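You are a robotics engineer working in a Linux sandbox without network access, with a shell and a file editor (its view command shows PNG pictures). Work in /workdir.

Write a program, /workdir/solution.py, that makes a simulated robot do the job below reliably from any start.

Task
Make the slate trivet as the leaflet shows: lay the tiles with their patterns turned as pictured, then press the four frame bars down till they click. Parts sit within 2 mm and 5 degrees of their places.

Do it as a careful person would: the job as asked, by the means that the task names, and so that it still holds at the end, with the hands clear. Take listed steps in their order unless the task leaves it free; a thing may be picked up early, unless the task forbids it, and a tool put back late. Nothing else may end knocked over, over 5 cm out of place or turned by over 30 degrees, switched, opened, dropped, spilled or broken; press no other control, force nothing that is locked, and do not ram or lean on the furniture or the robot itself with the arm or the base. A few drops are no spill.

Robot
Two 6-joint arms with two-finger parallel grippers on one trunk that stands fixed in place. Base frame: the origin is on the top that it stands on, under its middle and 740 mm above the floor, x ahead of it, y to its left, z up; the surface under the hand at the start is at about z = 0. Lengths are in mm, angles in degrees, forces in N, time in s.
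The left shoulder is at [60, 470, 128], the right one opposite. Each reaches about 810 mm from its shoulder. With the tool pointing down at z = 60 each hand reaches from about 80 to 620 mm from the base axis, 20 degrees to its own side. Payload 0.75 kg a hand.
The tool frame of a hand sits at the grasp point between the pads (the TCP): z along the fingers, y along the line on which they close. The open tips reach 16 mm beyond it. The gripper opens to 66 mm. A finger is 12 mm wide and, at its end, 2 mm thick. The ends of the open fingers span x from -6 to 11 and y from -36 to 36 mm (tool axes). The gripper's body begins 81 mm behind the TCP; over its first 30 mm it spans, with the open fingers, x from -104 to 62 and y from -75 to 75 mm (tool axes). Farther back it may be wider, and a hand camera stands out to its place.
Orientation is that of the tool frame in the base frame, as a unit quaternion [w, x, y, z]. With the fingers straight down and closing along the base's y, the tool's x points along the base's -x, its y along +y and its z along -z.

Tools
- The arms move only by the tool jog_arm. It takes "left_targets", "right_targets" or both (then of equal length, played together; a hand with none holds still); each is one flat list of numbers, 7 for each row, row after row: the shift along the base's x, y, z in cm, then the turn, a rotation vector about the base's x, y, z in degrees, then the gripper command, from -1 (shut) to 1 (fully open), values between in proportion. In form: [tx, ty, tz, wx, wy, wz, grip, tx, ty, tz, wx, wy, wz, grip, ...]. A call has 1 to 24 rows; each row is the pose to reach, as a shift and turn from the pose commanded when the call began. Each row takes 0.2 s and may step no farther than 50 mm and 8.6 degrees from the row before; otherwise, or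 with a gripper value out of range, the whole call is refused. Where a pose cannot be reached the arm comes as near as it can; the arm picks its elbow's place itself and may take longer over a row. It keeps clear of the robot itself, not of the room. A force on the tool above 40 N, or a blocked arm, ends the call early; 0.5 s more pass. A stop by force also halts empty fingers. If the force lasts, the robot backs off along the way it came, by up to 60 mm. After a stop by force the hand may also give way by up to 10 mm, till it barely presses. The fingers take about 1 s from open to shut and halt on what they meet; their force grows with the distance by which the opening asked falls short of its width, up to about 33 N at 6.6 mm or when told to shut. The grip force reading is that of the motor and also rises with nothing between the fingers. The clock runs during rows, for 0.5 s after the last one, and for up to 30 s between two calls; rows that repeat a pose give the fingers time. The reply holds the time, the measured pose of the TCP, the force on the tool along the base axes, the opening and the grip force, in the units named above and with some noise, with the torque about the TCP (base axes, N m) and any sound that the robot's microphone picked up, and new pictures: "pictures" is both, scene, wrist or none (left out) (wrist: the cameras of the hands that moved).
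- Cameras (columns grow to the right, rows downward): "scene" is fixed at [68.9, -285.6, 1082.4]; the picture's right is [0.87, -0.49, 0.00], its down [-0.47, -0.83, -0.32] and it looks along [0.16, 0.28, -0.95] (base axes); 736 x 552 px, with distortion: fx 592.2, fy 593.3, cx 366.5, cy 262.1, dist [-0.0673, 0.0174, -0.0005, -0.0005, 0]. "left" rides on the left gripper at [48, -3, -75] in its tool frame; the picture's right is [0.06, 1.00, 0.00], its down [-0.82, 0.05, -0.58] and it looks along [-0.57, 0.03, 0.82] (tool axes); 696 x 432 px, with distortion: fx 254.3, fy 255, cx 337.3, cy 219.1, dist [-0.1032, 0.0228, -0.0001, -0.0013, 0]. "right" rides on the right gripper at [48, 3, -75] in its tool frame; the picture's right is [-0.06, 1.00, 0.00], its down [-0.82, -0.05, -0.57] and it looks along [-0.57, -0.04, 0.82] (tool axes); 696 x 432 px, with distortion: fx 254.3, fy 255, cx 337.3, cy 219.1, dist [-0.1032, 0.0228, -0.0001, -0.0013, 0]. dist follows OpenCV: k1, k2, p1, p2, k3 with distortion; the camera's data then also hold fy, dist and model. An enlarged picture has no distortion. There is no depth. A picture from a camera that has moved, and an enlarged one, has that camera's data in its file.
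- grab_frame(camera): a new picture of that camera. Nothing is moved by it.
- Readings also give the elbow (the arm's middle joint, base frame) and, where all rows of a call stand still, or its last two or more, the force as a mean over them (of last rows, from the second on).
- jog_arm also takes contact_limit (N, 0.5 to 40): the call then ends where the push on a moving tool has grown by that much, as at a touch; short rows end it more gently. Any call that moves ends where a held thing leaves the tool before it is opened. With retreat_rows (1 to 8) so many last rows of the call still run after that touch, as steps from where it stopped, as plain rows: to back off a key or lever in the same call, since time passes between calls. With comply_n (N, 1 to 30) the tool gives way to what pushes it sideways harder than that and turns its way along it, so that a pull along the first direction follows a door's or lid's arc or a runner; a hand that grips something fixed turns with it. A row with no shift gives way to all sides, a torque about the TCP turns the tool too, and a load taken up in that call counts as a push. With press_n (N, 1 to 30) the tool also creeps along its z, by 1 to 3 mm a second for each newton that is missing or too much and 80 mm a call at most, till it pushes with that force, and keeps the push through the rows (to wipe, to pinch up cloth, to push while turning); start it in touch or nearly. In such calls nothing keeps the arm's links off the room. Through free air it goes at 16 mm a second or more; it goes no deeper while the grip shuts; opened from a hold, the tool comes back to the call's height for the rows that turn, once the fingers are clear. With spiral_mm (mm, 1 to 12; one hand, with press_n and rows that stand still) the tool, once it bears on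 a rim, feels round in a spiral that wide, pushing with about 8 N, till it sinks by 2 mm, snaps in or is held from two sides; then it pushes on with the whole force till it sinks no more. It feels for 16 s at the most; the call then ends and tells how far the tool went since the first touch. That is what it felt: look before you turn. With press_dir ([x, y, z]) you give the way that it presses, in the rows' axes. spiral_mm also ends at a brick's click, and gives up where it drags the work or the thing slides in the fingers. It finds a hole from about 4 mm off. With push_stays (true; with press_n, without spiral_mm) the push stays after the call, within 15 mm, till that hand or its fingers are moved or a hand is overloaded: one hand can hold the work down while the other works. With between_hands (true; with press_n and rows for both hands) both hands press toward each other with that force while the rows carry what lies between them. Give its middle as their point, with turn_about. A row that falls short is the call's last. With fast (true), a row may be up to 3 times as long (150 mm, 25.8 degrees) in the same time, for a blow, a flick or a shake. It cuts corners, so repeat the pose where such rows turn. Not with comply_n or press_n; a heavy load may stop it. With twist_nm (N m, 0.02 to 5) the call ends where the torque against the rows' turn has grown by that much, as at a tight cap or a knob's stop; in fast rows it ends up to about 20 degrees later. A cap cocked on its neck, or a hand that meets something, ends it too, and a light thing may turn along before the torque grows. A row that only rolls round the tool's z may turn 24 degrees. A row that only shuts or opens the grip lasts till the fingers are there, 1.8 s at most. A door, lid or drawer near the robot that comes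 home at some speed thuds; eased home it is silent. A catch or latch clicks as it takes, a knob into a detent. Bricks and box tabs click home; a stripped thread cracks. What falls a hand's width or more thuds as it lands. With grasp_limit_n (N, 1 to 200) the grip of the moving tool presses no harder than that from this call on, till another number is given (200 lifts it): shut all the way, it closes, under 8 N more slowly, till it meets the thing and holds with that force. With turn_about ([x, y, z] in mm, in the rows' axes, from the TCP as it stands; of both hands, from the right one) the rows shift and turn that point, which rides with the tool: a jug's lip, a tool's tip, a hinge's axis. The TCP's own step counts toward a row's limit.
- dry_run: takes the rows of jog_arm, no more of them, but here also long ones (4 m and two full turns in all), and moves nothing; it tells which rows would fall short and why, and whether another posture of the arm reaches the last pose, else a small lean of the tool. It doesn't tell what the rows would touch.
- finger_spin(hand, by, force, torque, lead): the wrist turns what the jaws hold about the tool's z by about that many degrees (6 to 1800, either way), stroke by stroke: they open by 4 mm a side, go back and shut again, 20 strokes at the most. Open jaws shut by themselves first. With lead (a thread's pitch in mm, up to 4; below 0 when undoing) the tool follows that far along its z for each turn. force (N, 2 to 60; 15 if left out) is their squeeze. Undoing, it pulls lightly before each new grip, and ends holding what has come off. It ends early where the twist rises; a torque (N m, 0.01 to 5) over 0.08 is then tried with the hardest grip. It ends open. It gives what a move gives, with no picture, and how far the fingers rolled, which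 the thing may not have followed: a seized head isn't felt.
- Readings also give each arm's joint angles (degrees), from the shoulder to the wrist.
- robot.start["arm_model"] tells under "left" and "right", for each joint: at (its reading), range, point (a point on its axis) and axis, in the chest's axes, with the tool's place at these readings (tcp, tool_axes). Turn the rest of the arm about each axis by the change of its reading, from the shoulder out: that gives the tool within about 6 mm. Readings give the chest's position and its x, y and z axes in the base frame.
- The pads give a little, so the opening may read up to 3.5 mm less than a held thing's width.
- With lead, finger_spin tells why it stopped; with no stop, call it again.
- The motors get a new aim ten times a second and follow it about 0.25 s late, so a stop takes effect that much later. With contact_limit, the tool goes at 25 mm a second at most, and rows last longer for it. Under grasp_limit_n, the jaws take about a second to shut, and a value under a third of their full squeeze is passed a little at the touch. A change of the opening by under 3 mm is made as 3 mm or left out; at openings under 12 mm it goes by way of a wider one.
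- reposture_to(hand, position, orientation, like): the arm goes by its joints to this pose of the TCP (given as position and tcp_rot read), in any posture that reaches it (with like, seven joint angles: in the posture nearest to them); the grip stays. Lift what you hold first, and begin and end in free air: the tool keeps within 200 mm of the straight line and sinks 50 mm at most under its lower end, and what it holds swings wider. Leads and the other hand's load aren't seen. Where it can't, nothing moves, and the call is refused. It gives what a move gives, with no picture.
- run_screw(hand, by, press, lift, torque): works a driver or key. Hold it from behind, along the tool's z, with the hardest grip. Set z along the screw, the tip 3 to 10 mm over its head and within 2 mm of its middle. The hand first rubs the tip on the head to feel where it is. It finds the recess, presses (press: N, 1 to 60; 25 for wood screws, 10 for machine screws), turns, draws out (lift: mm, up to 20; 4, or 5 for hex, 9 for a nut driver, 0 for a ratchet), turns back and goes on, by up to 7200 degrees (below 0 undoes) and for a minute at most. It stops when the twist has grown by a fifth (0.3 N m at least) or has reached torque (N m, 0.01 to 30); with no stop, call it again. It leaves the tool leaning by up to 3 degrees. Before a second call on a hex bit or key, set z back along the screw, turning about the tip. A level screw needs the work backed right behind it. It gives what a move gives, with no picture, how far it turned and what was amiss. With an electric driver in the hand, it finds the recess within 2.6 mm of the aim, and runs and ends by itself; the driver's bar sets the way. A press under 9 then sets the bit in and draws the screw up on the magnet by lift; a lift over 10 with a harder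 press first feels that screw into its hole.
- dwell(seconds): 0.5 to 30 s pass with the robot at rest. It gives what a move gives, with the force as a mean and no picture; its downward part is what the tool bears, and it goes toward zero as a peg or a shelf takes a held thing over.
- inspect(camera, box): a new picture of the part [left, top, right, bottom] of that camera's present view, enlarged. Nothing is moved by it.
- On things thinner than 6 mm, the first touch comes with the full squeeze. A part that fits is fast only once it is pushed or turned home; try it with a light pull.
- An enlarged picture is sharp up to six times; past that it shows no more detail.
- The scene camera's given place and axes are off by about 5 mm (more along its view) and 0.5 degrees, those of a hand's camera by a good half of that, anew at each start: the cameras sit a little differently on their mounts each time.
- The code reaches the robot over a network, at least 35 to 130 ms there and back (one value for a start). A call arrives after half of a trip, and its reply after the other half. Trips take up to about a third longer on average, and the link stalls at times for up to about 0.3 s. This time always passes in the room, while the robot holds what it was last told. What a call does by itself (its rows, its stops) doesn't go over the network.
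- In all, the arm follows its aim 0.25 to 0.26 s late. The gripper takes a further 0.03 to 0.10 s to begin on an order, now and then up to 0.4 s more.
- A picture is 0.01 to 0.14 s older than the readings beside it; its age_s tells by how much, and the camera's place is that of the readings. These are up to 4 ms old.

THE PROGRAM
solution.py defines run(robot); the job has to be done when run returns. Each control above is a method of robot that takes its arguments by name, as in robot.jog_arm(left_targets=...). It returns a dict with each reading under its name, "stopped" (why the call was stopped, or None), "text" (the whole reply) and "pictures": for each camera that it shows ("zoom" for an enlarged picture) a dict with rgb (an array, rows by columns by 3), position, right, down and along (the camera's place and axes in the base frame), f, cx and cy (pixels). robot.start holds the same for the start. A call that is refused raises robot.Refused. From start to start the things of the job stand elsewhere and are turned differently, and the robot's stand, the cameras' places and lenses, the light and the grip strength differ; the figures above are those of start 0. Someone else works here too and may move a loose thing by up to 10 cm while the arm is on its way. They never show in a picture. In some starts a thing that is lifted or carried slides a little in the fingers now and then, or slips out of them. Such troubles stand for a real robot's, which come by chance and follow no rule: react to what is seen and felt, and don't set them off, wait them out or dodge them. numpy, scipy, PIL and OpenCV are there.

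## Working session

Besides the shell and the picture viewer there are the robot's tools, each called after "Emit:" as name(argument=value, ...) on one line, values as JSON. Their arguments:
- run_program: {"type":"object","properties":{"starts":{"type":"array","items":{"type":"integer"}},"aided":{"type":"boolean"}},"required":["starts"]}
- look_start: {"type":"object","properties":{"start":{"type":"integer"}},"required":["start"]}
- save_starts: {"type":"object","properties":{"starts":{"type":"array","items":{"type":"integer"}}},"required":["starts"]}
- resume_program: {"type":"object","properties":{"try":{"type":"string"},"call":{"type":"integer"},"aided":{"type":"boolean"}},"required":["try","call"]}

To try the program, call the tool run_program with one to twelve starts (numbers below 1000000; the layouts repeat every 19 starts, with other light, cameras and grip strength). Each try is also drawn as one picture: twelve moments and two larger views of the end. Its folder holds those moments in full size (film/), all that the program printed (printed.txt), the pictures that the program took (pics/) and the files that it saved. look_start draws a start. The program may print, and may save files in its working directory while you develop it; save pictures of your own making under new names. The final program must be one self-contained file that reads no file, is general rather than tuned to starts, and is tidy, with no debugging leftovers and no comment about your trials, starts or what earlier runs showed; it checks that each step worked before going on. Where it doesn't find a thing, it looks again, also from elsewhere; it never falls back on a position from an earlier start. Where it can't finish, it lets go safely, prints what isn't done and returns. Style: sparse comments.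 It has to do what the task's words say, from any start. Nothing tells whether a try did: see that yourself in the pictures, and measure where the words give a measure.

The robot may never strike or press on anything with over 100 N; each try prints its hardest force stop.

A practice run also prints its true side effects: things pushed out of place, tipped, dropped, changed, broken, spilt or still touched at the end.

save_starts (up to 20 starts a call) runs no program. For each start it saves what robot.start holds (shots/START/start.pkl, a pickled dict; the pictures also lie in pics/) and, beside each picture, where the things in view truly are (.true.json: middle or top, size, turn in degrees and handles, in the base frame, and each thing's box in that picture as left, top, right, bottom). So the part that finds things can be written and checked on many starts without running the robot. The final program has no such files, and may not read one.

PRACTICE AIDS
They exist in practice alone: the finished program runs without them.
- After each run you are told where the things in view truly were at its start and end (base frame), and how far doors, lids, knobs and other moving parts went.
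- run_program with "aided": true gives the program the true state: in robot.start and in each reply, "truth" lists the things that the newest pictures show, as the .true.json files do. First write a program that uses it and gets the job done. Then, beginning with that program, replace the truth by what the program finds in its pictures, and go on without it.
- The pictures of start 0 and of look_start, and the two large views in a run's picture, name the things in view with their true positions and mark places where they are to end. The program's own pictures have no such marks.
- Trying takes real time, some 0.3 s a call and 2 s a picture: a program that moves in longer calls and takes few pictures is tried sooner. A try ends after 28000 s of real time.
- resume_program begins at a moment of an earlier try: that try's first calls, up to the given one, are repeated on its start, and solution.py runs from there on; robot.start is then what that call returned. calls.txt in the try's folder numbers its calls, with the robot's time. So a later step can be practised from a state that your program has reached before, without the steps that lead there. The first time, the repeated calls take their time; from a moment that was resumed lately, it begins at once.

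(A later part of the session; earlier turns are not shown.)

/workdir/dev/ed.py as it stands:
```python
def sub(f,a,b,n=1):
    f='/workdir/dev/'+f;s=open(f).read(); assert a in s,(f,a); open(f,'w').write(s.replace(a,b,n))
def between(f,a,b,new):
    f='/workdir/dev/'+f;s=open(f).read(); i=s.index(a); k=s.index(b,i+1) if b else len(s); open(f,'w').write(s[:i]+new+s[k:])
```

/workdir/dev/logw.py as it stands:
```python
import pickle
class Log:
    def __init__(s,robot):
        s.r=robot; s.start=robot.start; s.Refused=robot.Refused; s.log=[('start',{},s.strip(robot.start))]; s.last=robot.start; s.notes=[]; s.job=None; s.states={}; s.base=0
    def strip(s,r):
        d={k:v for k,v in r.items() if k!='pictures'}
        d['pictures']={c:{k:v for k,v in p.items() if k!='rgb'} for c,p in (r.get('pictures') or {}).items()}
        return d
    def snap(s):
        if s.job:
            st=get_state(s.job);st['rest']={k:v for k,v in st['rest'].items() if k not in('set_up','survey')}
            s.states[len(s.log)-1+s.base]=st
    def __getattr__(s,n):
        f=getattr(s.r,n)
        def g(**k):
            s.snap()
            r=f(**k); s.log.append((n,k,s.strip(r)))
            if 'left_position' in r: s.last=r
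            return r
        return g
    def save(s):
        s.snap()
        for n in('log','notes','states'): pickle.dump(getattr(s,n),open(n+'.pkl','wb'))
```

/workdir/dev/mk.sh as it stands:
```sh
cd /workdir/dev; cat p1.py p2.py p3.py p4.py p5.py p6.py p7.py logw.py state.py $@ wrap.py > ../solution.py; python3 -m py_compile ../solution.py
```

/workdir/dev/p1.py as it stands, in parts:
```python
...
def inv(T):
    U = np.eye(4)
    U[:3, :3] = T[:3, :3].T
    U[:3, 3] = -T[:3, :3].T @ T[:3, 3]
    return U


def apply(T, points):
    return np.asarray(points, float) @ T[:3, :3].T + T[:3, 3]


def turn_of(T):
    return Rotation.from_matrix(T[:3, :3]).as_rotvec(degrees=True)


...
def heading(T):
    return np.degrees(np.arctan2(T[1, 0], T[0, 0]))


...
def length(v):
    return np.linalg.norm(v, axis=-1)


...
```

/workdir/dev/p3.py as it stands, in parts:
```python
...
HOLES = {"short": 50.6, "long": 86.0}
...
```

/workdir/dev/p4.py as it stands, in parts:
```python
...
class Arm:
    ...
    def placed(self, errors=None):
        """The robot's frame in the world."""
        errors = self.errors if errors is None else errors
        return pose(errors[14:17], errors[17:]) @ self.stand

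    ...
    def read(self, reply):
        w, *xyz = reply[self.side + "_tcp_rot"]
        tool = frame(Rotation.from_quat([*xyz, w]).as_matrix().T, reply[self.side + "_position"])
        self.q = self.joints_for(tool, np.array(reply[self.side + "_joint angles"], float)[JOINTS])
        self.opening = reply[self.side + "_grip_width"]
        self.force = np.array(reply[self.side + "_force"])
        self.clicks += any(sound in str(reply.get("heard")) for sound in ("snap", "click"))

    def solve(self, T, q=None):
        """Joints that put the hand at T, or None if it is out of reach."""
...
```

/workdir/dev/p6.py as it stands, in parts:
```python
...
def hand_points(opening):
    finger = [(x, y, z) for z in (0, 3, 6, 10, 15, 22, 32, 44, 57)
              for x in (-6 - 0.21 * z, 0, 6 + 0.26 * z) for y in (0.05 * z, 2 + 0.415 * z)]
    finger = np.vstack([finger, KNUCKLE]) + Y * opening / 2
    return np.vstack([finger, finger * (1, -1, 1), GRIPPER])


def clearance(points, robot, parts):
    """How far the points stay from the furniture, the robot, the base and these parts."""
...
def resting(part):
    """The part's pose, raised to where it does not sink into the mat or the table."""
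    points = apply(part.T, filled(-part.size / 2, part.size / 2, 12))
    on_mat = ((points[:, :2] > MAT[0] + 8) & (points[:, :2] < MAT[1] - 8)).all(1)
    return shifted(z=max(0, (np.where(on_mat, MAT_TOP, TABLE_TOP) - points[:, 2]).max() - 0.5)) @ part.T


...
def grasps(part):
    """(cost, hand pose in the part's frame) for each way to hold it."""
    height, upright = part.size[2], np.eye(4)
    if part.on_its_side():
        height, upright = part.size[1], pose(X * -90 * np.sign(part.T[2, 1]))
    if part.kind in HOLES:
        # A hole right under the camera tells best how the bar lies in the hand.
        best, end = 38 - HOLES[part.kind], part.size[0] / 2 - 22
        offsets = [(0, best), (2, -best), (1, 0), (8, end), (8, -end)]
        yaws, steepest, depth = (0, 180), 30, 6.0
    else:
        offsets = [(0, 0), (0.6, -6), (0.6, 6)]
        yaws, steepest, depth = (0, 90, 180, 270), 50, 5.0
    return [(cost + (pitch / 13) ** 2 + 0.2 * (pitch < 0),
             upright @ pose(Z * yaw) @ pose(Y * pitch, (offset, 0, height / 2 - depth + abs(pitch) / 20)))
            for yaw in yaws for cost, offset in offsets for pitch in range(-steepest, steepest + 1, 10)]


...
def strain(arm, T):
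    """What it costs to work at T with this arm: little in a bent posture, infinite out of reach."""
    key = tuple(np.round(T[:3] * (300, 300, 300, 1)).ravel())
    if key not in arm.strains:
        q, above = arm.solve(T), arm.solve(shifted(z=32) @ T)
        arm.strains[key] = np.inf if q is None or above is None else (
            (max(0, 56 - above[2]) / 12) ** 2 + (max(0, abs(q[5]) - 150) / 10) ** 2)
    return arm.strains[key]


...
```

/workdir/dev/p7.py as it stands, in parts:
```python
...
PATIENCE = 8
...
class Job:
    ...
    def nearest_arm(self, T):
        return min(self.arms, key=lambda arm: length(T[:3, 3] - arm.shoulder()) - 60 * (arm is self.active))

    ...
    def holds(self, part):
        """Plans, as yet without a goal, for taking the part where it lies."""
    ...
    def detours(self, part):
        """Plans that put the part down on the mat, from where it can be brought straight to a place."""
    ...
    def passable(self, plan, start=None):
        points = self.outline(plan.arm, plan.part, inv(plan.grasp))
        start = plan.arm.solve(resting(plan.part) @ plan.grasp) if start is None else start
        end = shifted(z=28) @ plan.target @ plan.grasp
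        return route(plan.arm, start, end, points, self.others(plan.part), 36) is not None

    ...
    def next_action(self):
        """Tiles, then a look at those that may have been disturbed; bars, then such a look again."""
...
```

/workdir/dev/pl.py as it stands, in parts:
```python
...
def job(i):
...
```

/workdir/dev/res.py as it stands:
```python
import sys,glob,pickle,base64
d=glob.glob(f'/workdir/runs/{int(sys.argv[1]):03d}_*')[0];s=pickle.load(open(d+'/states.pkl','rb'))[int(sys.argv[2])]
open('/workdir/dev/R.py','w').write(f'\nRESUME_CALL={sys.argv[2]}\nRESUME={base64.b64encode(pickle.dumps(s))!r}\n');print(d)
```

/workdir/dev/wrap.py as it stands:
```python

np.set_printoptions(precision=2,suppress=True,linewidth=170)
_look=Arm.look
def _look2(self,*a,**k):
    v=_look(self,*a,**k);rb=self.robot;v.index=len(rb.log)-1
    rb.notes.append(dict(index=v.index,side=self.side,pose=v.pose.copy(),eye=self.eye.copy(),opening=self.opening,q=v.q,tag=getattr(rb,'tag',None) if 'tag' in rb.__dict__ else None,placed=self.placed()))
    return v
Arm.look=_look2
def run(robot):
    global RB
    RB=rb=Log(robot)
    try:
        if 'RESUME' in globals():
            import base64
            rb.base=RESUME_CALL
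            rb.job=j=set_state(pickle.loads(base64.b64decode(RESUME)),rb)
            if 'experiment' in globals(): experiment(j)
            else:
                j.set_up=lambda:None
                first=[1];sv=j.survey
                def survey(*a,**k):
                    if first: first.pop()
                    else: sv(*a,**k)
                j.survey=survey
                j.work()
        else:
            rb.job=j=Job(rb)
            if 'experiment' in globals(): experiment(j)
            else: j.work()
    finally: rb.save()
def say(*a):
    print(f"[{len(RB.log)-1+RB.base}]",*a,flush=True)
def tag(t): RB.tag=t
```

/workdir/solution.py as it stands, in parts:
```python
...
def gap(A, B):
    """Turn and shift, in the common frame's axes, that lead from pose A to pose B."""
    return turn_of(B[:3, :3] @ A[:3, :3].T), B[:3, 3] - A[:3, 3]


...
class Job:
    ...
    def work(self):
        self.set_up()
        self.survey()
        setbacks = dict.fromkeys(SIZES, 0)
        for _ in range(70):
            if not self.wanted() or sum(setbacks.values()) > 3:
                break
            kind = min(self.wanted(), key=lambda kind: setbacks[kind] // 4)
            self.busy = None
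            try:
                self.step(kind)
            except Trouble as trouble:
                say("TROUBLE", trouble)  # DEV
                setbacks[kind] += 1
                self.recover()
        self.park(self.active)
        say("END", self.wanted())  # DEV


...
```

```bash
        say("TAKE", kind, plan.arm.side, round(plan.cost, 1), plan.part.T[:3, 3], round(lean(plan.part.T)), "grasp", turn_of(plan.grasp), plan.grasp[:3, 3], plan.opening, "to", plan.target[:3, 3], bool(plan.place))  # DEV
        self.busy = plan.part
        if not self.pick(plan):
            self.setbacks[kind] += 0.3
        elif plan.place is None:
            self.setbacks[kind] += 0.3
            self.put_down(plan.arm, plan.target)
        else:
            self.disturb(plan.place)
            (self.lay_bar if kind in HOLES else self.lay_tile)(plan.arm, plan.place, plan.target)
            self.settle(plan.arm, plan.part, plan.place)

    def search(self, kind):
        self.setbacks[kind] += 1.5
        self.survey()
        if all(part.place for part in self.parts if part.kind == kind):
            self.busy = True
            self.parts += filter(None, [self.look_around(self.active, kind, np.zeros(2))])

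    def free_hand(self):
        """Gets the working hand empty and up, putting down on the mat what it still holds."""
        tag("recover")  # DEV
        arm, part = self.active, self.held
        arm.relax()
        if part and arm.opening > arm.grip + 3:
            grasp = inv(self.in_hand)
            targets = [setting_down(part, spot @ pose(Z * turn), grasp)
                       for spot in self.free_spots(part) for turn in (0, 180)]
            for target in sorted(targets, key=lambda T: length(np.r_[gap(T @ grasp, arm.hand())])):
                plan = Plan(strain(arm, target @ grasp), part, arm, grasp, 0, None, target)
                if plan.cost < 10 and self.passable(plan, arm.q):
                    return self.put_down(arm, target)
        if part:
            part.T, self.held = arm.hand() @ self.in_hand, None
        if arm.hand()[2, 3] < 30:
            arm.set_grip(arm.opening + 5)
            arm.go(shifted(z=32 - arm.hand()[2, 3]) @ arm.hand(), 8, step=8)

    def recover(self):
        """Frees the hand after a mishap and looks where the part has got to."""
        if self.active:
            self.free_hand()
            if self.busy in self.parts and not self.busy.place:
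                self.find_again(self.active, self.busy)

    def attempt(self, action, *arguments):
        try:
            action(*arguments)
            return True
        except (Trouble, self.robot.Refused) as trouble:
            print(f"Setback: {trouble}.")
            say("TROUBLE")  # DEV
            return False

    def next_action(self):
        """Tiles, then a look at those that may have been disturbed; bars, then such a look again."""
        tiles, bars = self.places[:12], self.places[12:]
        for group in (tiles, bars):
            kinds = [place.kind for place in group if not place.part and self.setbacks[place.kind] < PATIENCE]
            if kinds:
                kind = min(kinds, key=lambda kind: self.setbacks[kind] // (PATIENCE / 2))
                return kind, self.step, kind
            doubtful = [place for place in tiles if place.part and not place.checked]
            if doubtful:
                place = min(doubtful, key=lambda place: length(gap(place.T, (self.active or self.arms[0]).hand())[1]))
                return place.kind, self.settle, self.nearest_arm(place.T), place.part, place
        return None

    def work(self):
        if self.attempt(self.set_up):
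            self.attempt(self.survey)
            for kind, *action in itertools.islice(iter(self.next_action, None), 120):
                self.busy = None
                if not self.attempt(*action):
                    self.setbacks[kind] += 1
                    any(self.attempt(self.recover) for _ in range(3))
        self.attempt(self.park)
        for place in self.places:
            if not (place.part and place.checked):
                name = f"{place.kind} {'bar' if place.kind in HOLES else 'tile'}"
                print(f"Not done: the {name} at {place.T[:2, 3]} is not known to be home.")
        say("END")  # DEV


def run(robot):
    Job(robot).work()
E
python3 - <<'E'
from ed import *
sub('p4.py','''        self.clicks, self.strains = 0, {}
''','''        self.rest, self.clicks, self.strains = shifted(270, self.sign * 430, 220), 0, {}
''')
sub('p4.py','''    def hand(self, q=None''','''    def shoulder(self):
        return apply(self.placed(), self.pivots[1])

    def hand(self, q=None''')
s=open('pl.py').read()
s=s.replace("""            try: (cost,arm,grasp,width,place,target),part=j.choose(loose)
            except Trouble as e: out""","""            try: cost,part,arm,grasp,op,place,target=j.choose(loose)
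            except TypeError as e: out""").replace("""+('' if place else '*'))""","""+('' if place else '*')+('n' if op<part.width(inv(grasp))+8 else ''))""")
s=s.replace("T=T@pose(X*90)","T=T@pose(X*90);T=T if T[:3,2]@off_the_mat(c[:2])>0 else T@pose(X*180)")
open('pl.py','w').write(s)
s=open('state.py').read()
s=s.replace("j.busy,j.failed,j.surveys=None,[],0;","j.busy,j.failed,j.surveys,j.setbacks,j.clicks=None,[],0,Counter(),0;")
s=s.replace("active=ix(","checked=[p.checked for p in j.places],active=ix(").replace("    j.active=None if","    for p,c in zip(j.places,s.get('checked',[False]*16)): p.checked=c\n    j.active=None if")
s=s.replace("a.strains={};","a.strains={};a.rest=shifted(270,a.sign*430,220);")
open('state.py','w').write(s)
E
(python3 pl.py 6 7 11 13 0 1 2 3 4 > /workdir/tmp/pl1.txt 2>&1 &) ; timeout 560 python3 pl.py 12 16 18 5 8 9 10 14 15 17; cat /workdir/tmp/pl1.txt
```

```text
12 [331.  50.] 71s suL1 suR2/10 ruR1 ruL1 ruL4 ruR17/30* ruR5/10 grR1 grL2 coL4 coL4 coR5 coR5 shR1 shL7/46* shL1 loL1 loR7/46* loL2
16 [381.   0.] 55s suL2 suR8/20 ruR1 ruL2/10 ruL4 ruR6/10 grL1 grR2 coR3 coR4 coL4 coL8/10 shL1 shR1 loL1 loR9/46* loR3/10
18 [381.  50.] 37s suL1 suR3/10 ruL1 ruL1 ruR5/10 ruR8/20 grR1 grL2 coL4 coR4 coL5 coR7/10 shR1 shL2 loL1 loL2
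5 [331. -50.] 44s suL2/10 suR14/30* suR1 ruR1 ruL1 ruL5/10 ruR5 grR1 grL1 coL4 coL4 coR4 coR4 shR1 shL2 loL1 loR2
8 [381.   0.] 37s suL2 suR2 ruL1 ruL2/10 ruR5 ruR5/10 grR1 grL1 coL4 coL4 coR4 coR4 shR1 shL1 loL1 loR7/10
9 [381.  50.] 36s suL1 suR9/10 ruL1 ruL1 ruR5/10 ruR7/20 grR1 grL2 coL4 coR4 coL5 coR6/10 shR1 shL2 loL1 loL4/10
10 [381.   0.] 40s suL1 suR3 ruR1 ruL2/10 ruL4 ruR6/10 grR1 grL2 coL4 coR4 coR4 coL5 shL1 shR1 loR1 loR3/10
14 [281.   0.] 41s suL1 suR2 ruR1 ruL1 ruL4 ruR6/10 grR1 grL2/10 coL4 coR4 coR4 coL5 shL1 shR2 loR1 loL2
15 [331.   0.] 45s suL1 suR2 ruR0 ruR1 ruR5 ruL5 grL1 grR1 coR4 coL4 coL4 coR5 shR1 shL1 loL1 loR2
17 [331.  50.] 34s suL1 suR3/10 ruR1 ruL2 ruL5/10 ruR6/10 grR0 grL1 coL4 coL4 coR5 coR9/20 shR1 shL1 loL1 loL1
6 [381.  50.] 56s suL2 suR6/20 ruR1/10 ruL2/10 ruL5/10 ruR7/20 grR1 grL1 coL4 coL4 coR4 coR5/10 shL2 shR7/46* shR1 loL2 loR13/46*n loL2
7 [381. 100.] 61s suL2 suR14/30* suL1 ruL1 ruL1 ruR7/20 ruR15* ruL9/20 grL1 grR2/10 coL4 coL4 coR5 coR7/20 shR1 shL2 loL1 loL1
11 [381.   0.] 47s suL2 suR2/10 ruR1 ruR2/10 ruL5 ruL21/30* ruL5/10 grL1 grR2 coR3 coL4 coL4 coR5 shR1 shL2 loL1 loL3/10
13 [281.  50.] 50s suL1 suR3/10 ruR1 ruR2/10 ruL4 ruL5/10 grR1 grL3/10 coL4 coL4 coR5 coR5 shR1 shL2 loL5/10 FAIL(long [(array([-205.,  -46.,  -16.]), 0)])
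0 [381.   0.] 36s suL1 suR2 ruR1 ruL2/10 ruL4 ruR7/10 grR1 grL2/10 coL4 coR4 coR5 coL5 shL1 shR2 loR1 loL4/10
1 [281.   0.] 36s suL1 suR2 ruR1 ruR2 ruL5 ruL4/10 grL1 grR1 coR4 coL4 coL4 coR6/10 shR0 shL2 loL1 loR2
2 [331.  50.] 36s suL1 suR3/10 ruR1 ruL1 ruL4 ruR6/10 grR1 grL2/10 coL4 coL4 coR4 coR4 shR1 shL2 loL1 loL1
3 [331. -50.] 42s suR1 suL2/10 ruL1 ruR2/10 ruL5/10 ruR16/30* ruR4 grL1 grR2 coR3 coL4 coL4 coR5 shR1 shL1 loL1 loR2
4 [331.   0.] 45s suL1 suR2 ruR0 ruL1 ruR5/10 ruR5 grR0 grL1 coL4 coR4 coR5 coL5 shL1 shR1 loR1 loL2
```

```bash
cd /workdir/dev; python3 - <<'E'
from ed import *
between('p7.py','    def next_action','    def work','''    def next_action(self):
        """The tiles, a look at those that may have been disturbed, the bars, and such a look again."""
        kinds = [place.kind for place in self.places if not place.part and self.setbacks[place.kind] < PATIENCE]
        tiles = [kind for kind in kinds if kind not in HOLES]
        doubtful = [place for place in self.places[:12] if place.part and not place.checked]
        if doubtful and not tiles and not (kinds and any(place.part for place in self.places[12:])):
            hand = (self.active or self.arms[0]).hand()
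            place = min(doubtful, key=lambda place: length(gap(place.T, hand)[1]))
            return place.kind, self.settle, self.nearest_arm(place.T), place.part, place
        if kinds:
            kind = min(tiles or kinds, key=lambda kind: self.setbacks[kind] > PATIENCE / 2)
            return kind, self.step, kind
        return None

''')
E
cat > q5.py <<'E'
from pl import *
j,b=job(13);p=min(j.parts,key=lambda p:length(p.T[:2,3]-(-205,-46)))
j.parts=[p]
H=j.holds(p)
for h in H: print(round(h.cost,1),h.arm.side,turn_of(h.grasp),h.grasp[:3,3],h.opening,h.arm.solve(p.T@h.grasp))
D=j.detours(p);print(len(D))
for d in D[:10]: print(round(d.cost,1),d.arm.side,d.target[:3,3],heading(d.target),j.passable(d))
lying=resting(p)
for arm in j.arms:
  for cost,g in grasps(p):
    T=lying@g
    if strain(arm,T)<np.inf and abs(g[0,3])>90:
        pts=apply(T,hand_points(23));d=np.array([clearance(q[None],arm.placed(),[]) for q in pts]);k=d.argmin()
        print(arm.side,turn_of(g).round(),g[:3,3].round(),round(strain(arm,T),1),round(d[k],1),hand_points(23)[k].round(),round(clearance(pts+12*Z,arm.placed(),[]),1))
E
python3 q5.py
```

```text
14.8 right [  0.   0. 180.] [-99.5   0.    0. ] 23.0 [88.39 54.55 41.51  0.   83.99 -1.66]
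10
21.7 right [-150.  -80.   -4.] -90.00000000000001 False
21.9 right [-150. -140.   -4.] -90.00000000000001 False
22.1 right [-150. -200.   -4.] -90.00000000000001 False
22.8 right [ -50. -180.   -4.] 0.0 False
22.8 right [ -50. -180.   -4.] 180.0 False
23.0 right [ -50. -240.   -4.] 0.0 False
23.0 right [ -50. -240.   -4.] 180.0 False
24.4 right [-150. -200.   -4.] 90.0 False
25.2 right [-150. -140.   -4.] 90.0 False
25.8 right [-150.  -80.   -4.] 90.0 False
left [  0. -30.   0.] [100.   0.   2.] 0.0 -52.9 [-60. -75.  97.] -52.9
left [  0. -20.   0.] [100.   0.   1.] 0.0 -52.0 [-60. -75.  97.] -35.0
left [  0. -10.   0.] [100.   0.   0.] 0.0 -22.1 [-60. -75. 130.] -22.1
left [0. 0. 0.] [100.   0.   0.] 1.2 -0.5 [-60. -75.  97.] -0.5
left [  0. -30.   0.] [-100.    0.    2.] 0.0 0.4 [-8. 18. 10.] 6.4
left [  0. -20.   0.] [-100.    0.    1.] 0.0 -0.8 [108. -75.  97.] -0.8
left [  0. -10.   0.] [-100.    0.    0.] 0.0 -22.0 [108. -75.  97.] -22.0
left [0. 0. 0.] [-100.    0.    0.] 0.0 -31.4 [108. -75.  97.] -31.4
left [ 0. 10.  0.] [-100.    0.    0.] 0.0 -34.5 [ 84. -75. 114.] -34.5
left [ 0. 20.  0.] [-100.    0.    1.] 0.0 -49.3 [ 84. -75.  97.] -33.2
left [ 0. 30.  0.] [-100.    0.    2.] 0.0 -54.8 [ 60. -75.  97.] -54.8
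right [ 47.  -0. 174.] [-100.    0.    2.] 0.0 -54.8 [-60.  75.  97.] -54.8
right [ 31.  -0. 177.] [-100.    0.    1.] 0.0 -44.0 [-60.  75.  97.] -33.2
right [ 16.  -0. 179.] [-100.    0.    0.] 0.0 -14.1 [-60.  75. 130.] -14.1
right [  0.   0. 180.] [-100.    0.    0.] 2.6 2.0 [ -7. -16.   6.] 7.5
right [ 47.  -0. 174.] [100.  -0.   2.] 0.0 0.4 [ -8. -18.  10.] 6.4
right [ 31.  -0. 177.] [100.  -0.   1.] 0.0 -8.8 [108.  75.  97.] -8.8
right [ 16.  -0. 179.] [100.  -0.   0.] 0.0 -29.9 [108.  75.  97.] -29.9
right [  0.   0. 180.] [100.  -0.   0.] 0.0 -24.5 [84. 75. 97.] -24.5
right [-16.   0. 179.] [100.  -0.   0.] 0.0 -31.8 [84. 75. 97.] -31.8
right [-31.   0. 177.] [100.  -0.   1.] 0.0 -52.0 [60. 75. 97.] -35.0
right [-47.   0. 174.] [100.  -0.   2.] 0.0 -52.9 [60. 75. 97.] -52.9
```

```bash
cd /workdir/dev; python3 - <<'E'
from ed import *
sub('p6.py','''        best, end = 38 - HOLES[part.kind], part.size[0] / 2 - 22
        offsets = [(0, best), (2, -best), (1, 0), (8, end), (8, -end)]
''','''        best, end = 38 - HOLES[part.kind], part.size[0] / 2
        offsets = [(0, best), (2, -best), (1, 0)]
        offsets += [(cost, s * (end - short)) for cost, short in ((8, 26), (11, 11)) for s in (-1, 1)]
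''')
sub('p6.py','''        arm.strains[key] = np.inf if q is None or above is None else (
''','''        forearm = np.linspace(arm.pivots[1], apply(inv(arm.placed()) @ T, 100 * Z), 20)
        arm.strains[key] = np.inf if q is None or above is None or length(forearm[:, :2]).min() < 95 else (
''')
s=open('wrap.py').read()
s=s.replace("                j.set_up=lambda:None\n","                j.set_up=lambda:None\n")
open('wrap.py','w').write(s)
s=open('res.py').read()
s=s.replace("glob.glob(f'/workdir/runs/{int(sys.argv[1]):03d}_*')[0]","'/workdir/runs/'+sys.argv[1]")
open('res.py','w').write(s)
E
python3 pl.py 13 & python3 pl.py 12; wait; sh mk.sh
```

```text
13 [281.  50.] 51s suL1 suR3/10 ruR1 ruR2/10 ruL4 ruL5/10 grR1 grL3/10 coL4 coL4 coR5 coR5 shR1 shL2 loL5/10 loL26/20*n loL1
12 [331.  50.] 76s suL1 suR2/10 ruR1 ruL1 ruL4 ruR17/30* ruR5/10 grR1 grL2 coL4 coL4 coR5 coR5 shR1 shL7/46* shL1 loL1 loR7/46* loL2
```

```bash
cd /workdir/dev; python3 - <<'E'
from ed import *
sub('wrap.py','''    print(f"[{len(RB.log)-1+RB.base}]",*a,flush=True)''','''    with open('say.txt','a') as f: print(f"[{len(RB.log)-1+RB.base}]",*a,file=f)''')
sub('p7.py','''            say("TROUBLE")  # DEV''','''            say("TROUBLE", trouble)  # DEV''')
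E
sh mk.sh
```

```text
(no output)
```

Emit:
run_program(starts=[19,20,21,25,26,30,31,32])

```text
start 19: the program ran to its end; ended at 1386 s after 718 calls; force stops 0; side effects: none; picture: runs/015_start19/film.png
truly, at the start (base frame, mm): corner tile middle [373.0, 180.0, 17.0], turned 2.0 degrees; rust tile middle [283.0, 257.0, 17.0], turned -176.0 degrees; rust tile middle [293.0, -262.0, 17.0], turned -88.0 degrees; corner tile middle [396.0, -187.0, 17.0], turned 114.0 degrees; gray tile middle [474.0, 236.0, 17.0], turned 91.0 degrees; half sun tile middle [442.0, -292.0, 17.0], turned -60.0 degrees; half sun tile middle [209.0, 52.0, 17.0], turned -37.0 degrees; gray tile middle [356.0, -272.0, 17.0], turned -90.0 degrees; corner tile middle [467.0, -371.0, 15.0], turned 74.0 degrees; rust tile middle [464.0, 169.0, 17.0], turned 79.0 degrees; rust tile middle [516.0, -288.0, 11.0], turned -1.0 degrees; corner tile middle [373.0, 262.0, 17.0], turned -86.0 degrees; long frame bar middle [212.0, 289.0, 18.0], turned -94.0 degrees; long frame bar middle [223.0, -140.0, 18.0], turned -90.0 degrees; short frame bar middle [487.0, 363.0, 18.0], turned -116.0 degrees; short frame bar middle [333.0, -419.0, 13.0], turned 32.0 degrees
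truly, at the end (base frame, mm): corner tile middle [329.0, 77.0, 27.0], turned -90.0 degrees; rust tile middle [330.0, 27.0, 27.0], turned 180.0 degrees; rust tile middle [330.0, -25.0, 27.0], turned -90.0 degrees; corner tile middle [433.0, -77.0, 27.0], turned 90.0 degrees; gray tile middle [381.0, 78.0, 27.0], turned 90.0 degrees; half sun tile middle [381.0, -25.0, 27.0], turned 89.0 degrees; half sun tile middle [381.0, 26.0, 27.0], turned -90.0 degrees; gray tile middle [382.0, -76.0, 27.0], turned -90.0 degrees; corner tile middle [329.0, -76.0, 27.0], turned 0.0 degrees; rust tile middle [432.0, 27.0, 27.0], turned 90.0 degrees; rust tile middle [433.0, -25.0, 27.0], turned 0.0 degrees; corner tile middle [433.0, 78.0, 27.0], turned -179.0 degrees; long frame bar middle [468.0, 1.0, 28.0], turned 90.0 degrees; long frame bar middle [294.0, 1.0, 28.0], turned -90.0 degrees; short frame bar middle [381.0, 114.0, 28.0], turned -90.0 degrees; short frame bar middle [381.0, -112.0, 28.0], turned 90.0 degrees
Setback: the left arm was stopped: stopped in row 16 (left hand): the held thing left the tool; the commanded pose is now the measured one.
Setback: there is no clear way.
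Setback: there is no clear way.

start 20: the program ran to its end; ended at 2012 s after 1091 calls; force stops 1, the hardest at 40 N; side effects: none; picture: runs/015_start20/film.png
truly, at the start (base frame, mm): corner tile middle [273.0, 180.0, 17.0], turned 2.0 degrees; rust tile middle [184.0, 319.0, 17.0], turned -153.0 degrees; rust tile middle [193.0, -262.0, 17.0], turned -88.0 degrees; corner tile middle [229.0, -400.0, 5.0], turned -95.0 degrees; gray tile middle [353.0, 262.0, 17.0], turned -87.0 degrees; half sun tile middle [393.0, -302.0, 17.0], turned 109.0 degrees; half sun tile middle [181.0, 191.0, 17.0], turned 88.0 degrees; gray tile middle [193.0, -180.0, 17.0], turned -93.0 degrees; corner tile middle [283.0, -252.0, 17.0], turned 105.0 degrees; rust tile middle [380.0, 190.0, 17.0], turned 23.0 degrees; rust tile middle [312.0, -398.0, 5.0], turned 28.0 degrees; corner tile middle [273.0, 262.0, 17.0], turned -86.0 degrees; long frame bar middle [118.0, 197.0, 18.0], turned 95.0 degrees; long frame bar middle [123.0, -140.0, 18.0], turned -90.0 degrees; short frame bar middle [353.0, 387.0, 13.0], turned 106.0 degrees; short frame bar middle [310.0, -201.0, 18.0], turned -90.0 degrees
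truly, at the end (base frame, mm): corner tile middle [230.0, 77.0, 27.0], turned -89.0 degrees; rust tile middle [231.0, 26.0, 27.0], turned -180.0 degrees; rust tile middle [231.0, -26.0, 27.0], turned -90.0 degrees; corner tile middle [231.0, -77.0, 27.0], turned 0.0 degrees; gray tile middle [281.0, 77.0, 27.0], turned -90.0 degrees; half sun tile middle [281.0, 25.0, 27.0], turned -90.0 degrees; half sun tile middle [281.0, -25.0, 27.0], turned 90.0 degrees; gray tile middle [282.0, -78.0, 27.0], turned -90.0 degrees; corner tile middle [334.0, -77.0, 27.0], turned 90.0 degrees; rust tile middle [333.0, 26.0, 27.0], turned 0.0 degrees; rust tile middle [333.0, -26.0, 27.0], turned 90.0 degrees; corner tile middle [332.0, 77.0, 27.0], turned -180.0 degrees; long frame bar middle [194.0, 0.0, 28.0], turned 90.0 degrees; long frame bar middle [422.0, 1.0, 6.0], turned -89.0 degrees; short frame bar middle [281.0, 113.0, 28.0], turned 90.0 degrees; short frame bar middle [282.0, -113.0, 28.0], turned -90.0 degrees
Setback: the left arm was stopped: stopped in row 15 (left hand): the held thing left the tool; the commanded pose is now the measured one.
Setback: the right arm was stopped: stopped in row 6 (right hand): the held thing left the tool; the commanded pose is now the measured one.
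Setback: the right arm was stopped: stopped in row 4 (right hand): the force on the tool passed its limit at 40 N (the readings are from after the stop); the commanded pose is now the measured one.
Setback: a laid bar is not to be seen.
Setback: a tile does not settle in its pocket.
Setback: no short piece can be reached.
Not done: the long bar at [88.45  0.  ] is not known to be home.

start 21: the program ran to its end; ended at 1393 s after 772 calls; force stops 0; side effects: none; picture: runs/015_start21/film.png
truly, at the start (base frame, mm): corner tile middle [323.0, 230.0, 17.0], turned 2.0 degrees; rust tile middle [243.0, 312.0, 17.0], turned -93.0 degrees; rust tile middle [411.0, -284.0, 17.0], turned -86.0 degrees; corner tile middle [323.0, -130.0, 17.0], turned -92.0 degrees; gray tile middle [428.0, 317.0, 17.0], turned -111.0 degrees; half sun tile middle [403.0, -212.0, 17.0], turned -178.0 degrees; half sun tile middle [243.0, 230.0, 17.0], turned -89.0 degrees; gray tile middle [243.0, -130.0, 17.0], turned -93.0 degrees; corner tile middle [323.0, -212.0, 17.0], turned 88.0 degrees; rust tile middle [392.0, 232.0, 17.0], turned 112.0 degrees; rust tile middle [403.0, -130.0, 17.0], turned -91.0 degrees; corner tile middle [323.0, 312.0, 17.0], turned -86.0 degrees; long frame bar middle [118.0, 220.0, 6.0], turned 90.0 degrees; long frame bar middle [166.0, -120.0, 18.0], turned 93.0 degrees; short frame bar middle [392.0, 402.0, 18.0], turned -84.0 degrees; short frame bar middle [239.0, -313.0, 18.0], turned -110.0 degrees
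truly, at the end (base frame, mm): corner tile middle [280.0, 126.0, 27.0], turned -90.0 degrees; rust tile middle [280.0, 75.0, 27.0], turned -90.0 degrees; rust tile middle [383.0, 23.0, 27.0], turned -90.0 degrees; corner tile middle [280.0, -28.0, 27.0], turned -1.0 degrees; gray tile middle [331.0, 126.0, 27.0], turned -90.0 degrees; half sun tile middle [331.0, 23.0, 27.0], turned 90.0 degrees; half sun tile middle [331.0, 75.0, 27.0], turned -90.0 degrees; gray tile middle [331.0, -27.0, 27.0], turned -90.0 degrees; corner tile middle [383.0, -29.0, 27.0], turned 90.0 degrees; rust tile middle [382.0, 75.0, 27.0], turned 90.0 degrees; rust tile middle [280.0, 23.0, 27.0], turned -90.0 degrees; corner tile middle [383.0, 126.0, 27.0], turned 180.0 degrees; long frame bar middle [418.0, 49.0, 28.0], turned 90.0 degrees; long frame bar middle [244.0, 49.0, 28.0], turned 90.0 degrees; short frame bar middle [332.0, 162.0, 28.0], turned -90.0 degrees; short frame bar middle [331.0, -64.0, 28.0], turned -90.0 degrees
Setback: the right arm was stopped: stopped in row 10 (right hand): the held thing left the tool; the commanded pose is now the measured one.
Setback: the left arm was stopped: stopped in row 7 (left hand): the held thing left the tool; the commanded pose is now the measured one.
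Setback: the right arm was stopped: stopped in row 7 (right hand): the held thing left the tool; the commanded pose is now the measured one.

start 25: the program ran to its end; ended at 1605 s after 838 calls; force stops 0; side effects: none; picture: runs/015_start25/film.png
truly, at the start (base frame, mm): corner tile middle [373.0, 230.0, 17.0], turned 2.0 degrees; rust tile middle [172.0, 305.0, 11.0], turned -95.0 degrees; rust tile middle [293.0, -212.0, 17.0], turned -88.0 degrees; corner tile middle [488.0, -195.0, 17.0], turned 80.0 degrees; gray tile middle [453.0, 312.0, 17.0], turned -87.0 degrees; half sun tile middle [492.0, -307.0, 17.0], turned -9.0 degrees; half sun tile middle [198.0, 89.0, 17.0], turned 142.0 degrees; gray tile middle [293.0, -130.0, 17.0], turned -93.0 degrees; corner tile middle [366.0, -163.0, 17.0], turned 11.0 degrees; rust tile middle [482.0, 246.0, 17.0], turned 91.0 degrees; rust tile middle [453.0, -130.0, 17.0], turned -91.0 degrees; corner tile middle [352.0, 306.0, 17.0], turned -117.0 degrees; long frame bar middle [242.0, 344.0, 18.0], turned 89.0 degrees; long frame bar middle [181.0, -141.0, 8.0], turned -90.0 degrees; short frame bar middle [365.0, 425.0, 16.0], turned -39.0 degrees; short frame bar middle [389.0, -382.0, 8.0], turned 133.0 degrees
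truly, at the end (base frame, mm): corner tile middle [331.0, 127.0, 27.0], turned -90.0 degrees; rust tile middle [331.0, 75.0, 27.0], turned -90.0 degrees; rust tile middle [433.0, 24.0, 27.0], turned -90.0 degrees; corner tile middle [434.0, -27.0, 27.0], turned 90.0 degrees; gray tile middle [382.0, 126.0, 27.0], turned -90.0 degrees; half sun tile middle [382.0, 74.0, 27.0], turned -90.0 degrees; half sun tile middle [382.0, 24.0, 27.0], turned 89.0 degrees; gray tile middle [382.0, -27.0, 27.0], turned -90.0 degrees; corner tile middle [330.0, -28.0, 27.0], turned 0.0 degrees; rust tile middle [433.0, 75.0, 27.0], turned 90.0 degrees; rust tile middle [331.0, 24.0, 27.0], turned -90.0 degrees; corner tile middle [434.0, 126.0, 27.0], turned -180.0 degrees; long frame bar middle [295.0, 49.0, 28.0], turned 90.0 degrees; long frame bar middle [469.0, 49.0, 28.0], turned -90.0 degrees; short frame bar middle [382.0, 162.0, 28.0], turned -90.0 degrees; short frame bar middle [382.0, -64.0, 28.0], turned -90.0 degrees

start 26: the program ran to its end; ended at 1566 s after 810 calls; force stops 0; side effects: none; picture: runs/015_start26/film.png
truly, at the start (base frame, mm): corner tile middle [373.0, 280.0, 17.0], turned 2.0 degrees; rust tile middle [172.0, 293.0, 11.0], turned 174.0 degrees; rust tile middle [293.0, -162.0, 17.0], turned -88.0 degrees; corner tile middle [346.0, -303.0, 5.0], turned 10.0 degrees; gray tile middle [453.0, 362.0, 17.0], turned -87.0 degrees; half sun tile middle [507.0, -161.0, 13.0], turned -7.0 degrees; half sun tile middle [295.0, 360.0, 17.0], turned 8.0 degrees; gray tile middle [325.0, -83.0, 17.0], turned -3.0 degrees; corner tile middle [373.0, -162.0, 17.0], turned 88.0 degrees; rust tile middle [453.0, 280.0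, 17.0], turned -88.0 degrees; rust tile middle [436.0, -115.0, 17.0], turned -174.0 degrees; corner tile middle [373.0, 362.0, 17.0], turned -86.0 degrees; long frame bar middle [223.0, 240.0, 18.0], turned -90.0 degrees; long frame bar middle [237.0, -103.0, 18.0], turned -94.0 degrees; short frame bar middle [394.0, 469.0, 17.0], turned 133.0 degrees; short frame bar middle [375.0, -235.0, 18.0], turned -90.0 degrees
truly, at the end (base frame, mm): corner tile middle [329.0, 177.0, 27.0], turned -90.0 degrees; rust tile middle [330.0, 125.0, 27.0], turned 180.0 degrees; rust tile middle [433.0, 74.0, 27.0], turned -90.0 degrees; corner tile middle [433.0, 23.0, 27.0], turned 90.0 degrees; gray tile middle [381.0, 178.0, 27.0], turned -90.0 degrees; half sun tile middle [382.0, 75.0, 27.0], turned 90.0 degrees; half sun tile middle [381.0, 126.0, 27.0], turned -90.0 degrees; gray tile middle [382.0, 24.0, 27.0], turned 0.0 degrees; corner tile middle [329.0, 23.0, 27.0], turned 0.0 degrees; rust tile middle [432.0, 126.0, 27.0], turned 0.0 degrees; rust tile middle [330.0, 74.0, 27.0], turned -180.0 degrees; corner tile middle [433.0, 177.0, 27.0], turned -180.0 degrees; long frame bar middle [294.0, 100.0, 28.0], turned -90.0 degrees; long frame bar middle [468.0, 100.0, 28.0], turned -90.0 degrees; short frame bar middle [381.0, 213.0, 28.0], turned 90.0 degrees; short frame bar middle [381.0, -13.0, 28.0], turned -90.0 degrees
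Setback: the right arm was stopped: stopped in row 6 (right hand): the held thing left the tool; the commanded pose is now the measured one.
Setback: the left arm was stopped: stopped in row 9 (left hand): the held thing left the tool; the commanded pose is now the measured one.
Setback: the left arm was stopped: stopped in row 10 (left hand): the held thing left the tool; the commanded pose is now the measured one.

start 30: the program ran to its end; ended at 1418 s after 750 calls; force stops 0; side effects: none; picture: runs/015_start30/film.png
truly, at the start (base frame, mm): corner tile middle [373.0, 180.0, 17.0], turned 2.0 degrees; rust tile middle [202.0, 300.0, 17.0], turned 177.0 degrees; rust tile middle [360.0, -271.0, 17.0], turned -13.0 degrees; corner tile middle [402.0, -194.0, 17.0], turned 93.0 degrees; gray tile middle [453.0, 262.0, 17.0], turned -87.0 degrees; half sun tile middle [480.0, -261.0, 17.0], turned 113.0 degrees; half sun tile middle [286.0, 259.0, 17.0], turned -158.0 degrees; gray tile middle [300.0, -397.0, 5.0], turned 75.0 degrees; corner tile middle [432.0, -391.0, 11.0], turned 18.0 degrees; rust tile middle [498.0, 184.0, 16.0], turned 176.0 degrees; rust tile middle [477.0, -184.0, 17.0], turned -127.0 degrees; corner tile middle [373.0, 262.0, 17.0], turned -86.0 degrees; long frame bar middle [223.0, 140.0, 18.0], turned -90.0 degrees; long frame bar middle [190.0, -144.0, 16.0], turned -98.0 degrees; short frame bar middle [466.0, 374.0, 16.0], turned 55.0 degrees; short frame bar middle [375.0, -335.0, 18.0], turned -90.0 degrees
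truly, at the end (base frame, mm): corner tile middle [330.0, 76.0, 27.0], turned -90.0 degrees; rust tile middle [330.0, 26.0, 27.0], turned 180.0 degrees; rust tile middle [330.0, -26.0, 27.0], turned 0.0 degrees; corner tile middle [432.0, -78.0, 27.0], turned 90.0 degrees; gray tile middle [381.0, 76.0, 27.0], turned -90.0 degrees; half sun tile middle [382.0, -26.0, 27.0], turned 90.0 degrees; half sun tile middle [381.0, 25.0, 27.0], turned -90.0 degrees; gray tile middle [382.0, -77.0, 27.0], turned 90.0 degrees; corner tile middle [330.0, -77.0, 27.0], turned 0.0 degrees; rust tile middle [433.0, 25.0, 27.0], turned 180.0 degrees; rust tile middle [432.0, -26.0, 27.0], turned -90.0 degrees; corner tile middle [433.0, 77.0, 27.0], turned 180.0 degrees; long frame bar middle [469.0, -1.0, 28.0], turned -90.0 degrees; long frame bar middle [294.0, 0.0, 28.0], turned -90.0 degrees; short frame bar middle [382.0, 113.0, 28.0], turned 90.0 degrees; short frame bar middle [381.0, -113.0, 28.0], turned -90.0 degrees

start 31: the program ran to its end; ended at 1690 s after 892 calls; force stops 0; side effects: none; picture: runs/015_start31/film.png
truly, at the start (base frame, mm): corner tile middle [323.0, 230.0, 17.0], turned 2.0 degrees; rust tile middle [235.0, 352.0, 17.0], turned 58.0 degrees; rust tile middle [291.0, -228.0, 17.0], turned 153.0 degrees; corner tile middle [262.0, -356.0, 5.0], turned 153.0 degrees; gray tile middle [407.0, 343.0, 17.0], turned 49.0 degrees; half sun tile middle [339.0, -122.0, 17.0], turned -115.0 degrees; half sun tile middle [243.0, 230.0, 17.0], turned -89.0 degrees; gray tile middle [243.0, -130.0, 17.0], turned -93.0 degrees; corner tile middle [341.0, -347.0, 11.0], turned -46.0 degrees; rust tile middle [403.0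, 230.0, 17.0], turned -88.0 degrees; rust tile middle [438.0, -137.0, 17.0], turned -144.0 degrees; corner tile middle [323.0, 312.0, 17.0], turned -86.0 degrees; long frame bar middle [173.0, 190.0, 18.0], turned -90.0 degrees; long frame bar middle [114.0, -115.0, 8.0], turned -84.0 degrees; short frame bar middle [407.0, 438.0, 8.0], turned 77.0 degrees; short frame bar middle [325.0, -285.0, 18.0], turned -90.0 degrees
truly, at the end (base frame, mm): corner tile middle [280.0, 126.0, 27.0], turned -90.0 degrees; rust tile middle [280.0, 75.0, 27.0], turned 90.0 degrees; rust tile middle [281.0, 23.0, 27.0], turned -180.0 degrees; corner tile middle [383.0, -28.0, 27.0], turned 90.0 degrees; gray tile middle [331.0, 126.0, 27.0], turned 90.0 degrees; half sun tile middle [331.0, 23.0, 27.0], turned 90.0 degrees; half sun tile middle [332.0, 75.0, 27.0], turned -90.0 degrees; gray tile middle [331.0, -28.0, 27.0], turned -90.0 degrees; corner tile middle [280.0, -28.0, 27.0], turned 0.0 degrees; rust tile middle [382.0, 75.0, 27.0], turned -90.0 degrees; rust tile middle [383.0, 24.0, 27.0], turned -180.0 degrees; corner tile middle [383.0, 127.0, 27.0], turned -180.0 degrees; long frame bar middle [244.0, 49.0, 28.0], turned -90.0 degrees; long frame bar middle [419.0, 49.0, 28.0], turned -90.0 degrees; short frame bar middle [331.0, 162.0, 28.0], turned -90.0 degrees; short frame bar middle [332.0, -64.0, 28.0], turned -90.0 degrees
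Setback: the right arm was stopped: stopped in row 3 (right hand): the held thing left the tool; the commanded pose is now the measured one.

start 32: the program ran to its end; ended at 1507 s after 756 calls; force stops 1, the hardest at 51 N; side effects: none; picture: runs/015_start32/film.png
truly, at the start (base frame, mm): corner tile middle [135.0, -20.0, 17.0], turned -160.0 degrees; rust tile middle [73.0, 224.0, 11.0], turned -172.0 degrees; rust tile middle [205.0, -227.0, 17.0], turned 171.0 degrees; corner tile middle [283.0, -352.0, 5.0], turned 155.0 degrees; gray tile middle [389.0, 311.0, 17.0], turned -130.0 degrees; half sun tile middle [410.0, -280.0, 13.0], turned 10.0 degrees; half sun tile middle [288.0, 243.0, 17.0], turned -103.0 degrees; gray tile middle [228.0, -124.0, 17.0], turned 106.0 degrees; corner tile middle [278.0, -227.0, 17.0], turned -74.0 degrees; rust tile middle [390.0, 219.0, 17.0], turned 124.0 degrees; rust tile middle [360.0, -207.0, 17.0], turned 41.0 degrees; corner tile middle [170.0, 258.0, 17.0], turned 176.0 degrees; long frame bar middle [112.0, 323.0, 18.0], turned 0.0 degrees; long frame bar middle [76.0, 4.0, 6.0], turned -90.0 degrees; short frame bar middle [303.0, 433.0, 16.0], turned 140.0 degrees; short frame bar middle [275.0, -285.0, 18.0], turned -90.0 degrees
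truly, at the end (base frame, mm): corner tile middle [230.0, 126.0, 27.0], turned -90.0 degrees; rust tile middle [231.0, 75.0, 27.0], turned 180.0 degrees; rust tile middle [231.0, 23.0, 27.0], turned 180.0 degrees; corner tile middle [334.0, -28.0, 27.0], turned 90.0 degrees; gray tile middle [283.0, 126.0, 27.0], turned -180.0 degrees; half sun tile middle [282.0, 23.0, 27.0], turned 90.0 degrees; half sun tile middle [282.0, 75.0, 27.0], turned -90.0 degrees; gray tile middle [282.0, -28.0, 27.0], turned 90.0 degrees; corner tile middle [230.0, -28.0, 27.0], turned 0.0 degrees; rust tile middle [333.0, 74.0, 27.0], turned 90.0 degrees; rust tile middle [333.0, 23.0, 27.0], turned 90.0 degrees; corner tile middle [334.0, 126.0, 27.0], turned 180.0 degrees; long frame bar middle [130.0, 261.0, 18.0], turned -23.0 degrees; long frame bar middle [76.0, 4.0, 6.0], turned -90.0 degrees; short frame bar middle [282.0, 162.0, 28.0], turned 90.0 degrees; short frame bar middle [282.0, -64.0, 28.0], turned -90.0 degrees
Setback: the left arm was stopped: stopped in row 1 (left hand): the held thing left the tool; the commanded pose is now the measured one.
Setback: the left arm was stopped: stopped in row 20 (left hand): the held thing left the tool; the commanded pose is now the measured one.
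Setback: no long piece can be reached.
Setback: a bar is not on its pegs.
Setback: a bar is not on its pegs.
Setback: the left arm was stopped: stopped in row 3 (left hand): the force on the tool passed its limit at 51 N (the readings are from after the stop); the commanded pose is now the measured one.
Setback: a laid bar is not to be seen.
Setback: a bar is not on its pegs.
Setback: a laid bar is not to be seen.
Setback: the left arm was stopped: stopped in row 11 (left hand): the held thing left the tool; the commanded pose is now the measured one.
Not done: the long bar at [-88.45   0.  ] is not known to be home.
Not done: the long bar at [88.45  0.  ] is not known to be home.
```

```bash
cd /workdir/runs/015_start20; grep -n "TAKE\|TROUBLE\|PEGS\|survey\|END\|found again" say.txt | sed 's/grasp.*to/to/' | cut -c1-130 | tail -n +12; echo; cd ../015_start32;  grep -n "TAKE\|TROUBLE\|PEGS\|survey\|END\|found again" say.txt | cut -c1-160 | tail -n +18
```

```text
111:[226] TROUBLE the right arm was stopped: stopped in row 4 (right hand): the force on the tool passed its limit at 40 N (the re
112:[231] found again rust [  32.81 -401.12  -20.92] [ 1.7  -1.04] 2 31
113:[231] TAKE rust right 1.7 [  32.81 -401.12  -20.92] 2 to [ 52. -26.   5.] True
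140:[270] TAKE rust left 4.8 [-98.08 321.03  -5.15] 1 to [-52.  26.   5.] True
160:[299] TAKE rust left 4.4 [ 98.4  191.93  -5.53] 1 to [52. 26.  5.] True
195:[351] TAKE gray left 0.8 [ 71.63 264.67  -7.81] 2 to [ 0. 78.  5.] True
217:[383] TAKE gray right 1.1 [ -86.69 -181.09   -5.84] 3 to [  0. -78.   5.] True
236:[410] TAKE corner right 3.8 [   3.29 -254.16   -5.67] 3 to [ 52. -78.   5.] True
259:[440] TAKE corner left 4.3 [ -8.84 181.56  -6.27] 3 to [-52.  78.   5.] True
279:[470] TAKE corner left 4.1 [ -9.03 264.39  -7.2 ] 1 to [52. 78.  5.] True
312:[518] TAKE corner right 5.1 [ -49.96 -404.58  -17.42] 1 to [-52. -78.   5.] True
402:[630] TAKE short right 0.4 [  31.89 -201.79   -5.46] 4 to [   0.  -114.4    6. ] True
422:[658] TROUBLE a laid bar is not to be seen
423:[662] found again short [   1.05 -106.17   11.52] [1.05 8.23] 26 49
466:[723] TROUBLE a tile does not settle in its pocket
467:[729] found again gray [ -1.13 -75.14  15.09] [-1.13  2.86] 5 25
516:[785] TAKE short right 0.0 [   1.05 -106.17   11.52] 26 to [   0.  -114.4    6. ] True
517:[788] TAKE short left 1.7 [ 71.36 389.52  -8.85] 15 to [  0.  114.4   6. ] True
518:[791] TAKE short left 6.5 [ 67.6  401.31 -12.97] 91 to [-10.   220.     0.22] False
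522:[806] TAKE short left 0.4 [-10.17 219.21  -4.  ] 0 to [  0.  114.4   6. ] True
535:[829] PEGS short [-0.19  0.41  2.25 -0.19  0.43  2.61]
540:[837] PEGS short [-0.01 -0.12  0.91 -0.01 -0.11  1.73]
541:[865] survey 16 Counter({'long': 1})
542:[865] TROUBLE no short piece can be reached
545:[868] PEGS short [0.11 0.21 1.92 0.11 0.31 2.45]
550:[876] PEGS short [0.13 0.31 0.79 0.13 0.48 1.41]
551:[876] TAKE long left 1.4 [-164.46  197.22   -6.3 ] 2 to [-88.45   0.     6.  ] True
573:[906] PEGS long [0.67 0.24 2.38 0.45 0.24 1.37]
579:[915] PEGS long [0.53 0.22 1.1  0.4  0.22 0.39]
580:[942] survey 16 Counter()
581:[942] TAKE long right 1.1 [-158.34 -140.15   -5.33] 1 to [88.45  0.    6.  ] True
601:[970] PEGS long [-2.91 -0.21 11.66 -2.27 -0.22 13.37]
606:[983] PEGS long [ 0.69 -1.74 -4.67 -0.1  -1.75 -6.39]
613:[996] PEGS long [ -1.42   0.   -10.24  -1.39   0.   -10.11]
620:[1013] PEGS long [ -1.46  -0.02 -10.14  -1.48  -0.02 -10.17]
627:[1024] PEGS long [-1.2  -0.11 -8.49 -1.1  -0.11 -9.42]
686:[1091] END

343:[519] TAKE short right 1.4 [  -5.67 -337.12   -3.04] 2 grasp [0. 0. 0.] [-12.6   0.    0. ] 28.0 to [   0.  -114.4    6. ] True
356:[542] PEGS short [-0.45  0.06  2.03 -0.45  0.5   2.05]
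361:[550] PEGS short [-0.02  0.15  0.47 -0.02  0.3   1.06]
362:[550] TAKE short left 2.1 [ 55.12 468.11 -16.55] 2 grasp [0. 0. 0.] [-12.6   0.    0. ] 28.0 to [  0.  114.4   6. ] True
366:[561] TROUBLE the left arm was stopped: stopped in row 20 (left hand): the held thing left the tool; the commanded pose is now the measured one
367:[564] found again short [ 15.67 191.1   -3.7 ] [ 7.28 51.88] 1 69
368:[564] TAKE short left 0.3 [ 15.67 191.1   -3.7 ] 1 grasp [0. 0. 0.] [-12.6   0.    0. ] 28.0 to [  0.  114.4   6. ] True
385:[587] PEGS short [-0.09 -0.21  2.66 -0.09 -0.19  2.5 ]
390:[595] PEGS short [ 0.02 -0.38  1.33  0.02 -0.35  1.32]
391:[595] TAKE long right 20.2 [-205.15  -47.14  -14.5 ] 1 grasp [ 0. 30.  0.] [48.   0.   1.5] 23.0 to [-150.  -20.   -4.] False
392:[630] survey 16 Counter()
393:[630] TROUBLE no long piece can be reached
396:[633] PEGS long [-3.34 -4.69 -4.3  -4.53 -4.76  0.39]
397:[633] TROUBLE a bar is not on its pegs
399:[636] found again long [85.37 -3.44  6.17] [0.86 1.28] 9 43
402:[638] PEGS long [-1.33 -1.45 -7.66 -3.49 -1.33 -1.43]
403:[638] TROUBLE a bar is not on its pegs
405:[641] found again long [83.88  2.63  7.23] [-2.16  4.02] 13 49
406:[641] TAKE long left 24.5 [83.88  2.63  7.23] 13 grasp [ 0. 10.  0.] [110.5   0.    0.5] 23.0 to [-150.   60.   -4.] False
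408:[650] TROUBLE the left arm was stopped: stopped in row 3 (left hand): the force on the tool passed its limit at 51 N (the readings are from after the stop);
410:[655] found again long [85.31 -1.88  5.93] [-1.98 -1.8 ] 7 38
413:[657] TROUBLE a laid bar is not to be seen
415:[660] found again long [85.27 -3.07  6.19] [-0.03 -1.19] 8 40
418:[662] PEGS long [-2.49 -4.95 -3.89 -2.57 -4.95 -3.73]
419:[662] TROUBLE a bar is not on its pegs
421:[665] found again long [85.02 -2.69  5.89] [-0.9   2.26] 6 43
424:[667] TROUBLE a laid bar is not to be seen
426:[670] found again long [85.4  -1.49  1.39] [0.38 1.2 ] 11 58
429:[672] PEGS long [ -1.16   0.19 -10.91  -1.3    0.19 -10.58]
436:[683] PEGS long [ -1.05   0.21 -10.94  -1.15   0.21 -10.45]
443:[694] PEGS long [ -1.03   0.09 -10.89  -1.06   0.09 -10.65]
450:[707] PEGS long [ -1.     0.18 -10.93  -1.1    0.18 -10.51]
451:[707] TAKE long left 4.0 [-169.55  274.46   -5.97] 1 grasp [ 0. 10.  0.] [48.   0.   0.5] 28.0 to [-88.45   0.     6.  ] True
455:[717] TROUBLE the left arm was stopped: stopped in row 11 (left hand): the held thing left the tool; the commanded pose is now the measured one
456:[720] found again long [-152.71  212.23   -4.93] [-5.9  46.25] 1 71
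497:[756] END
```

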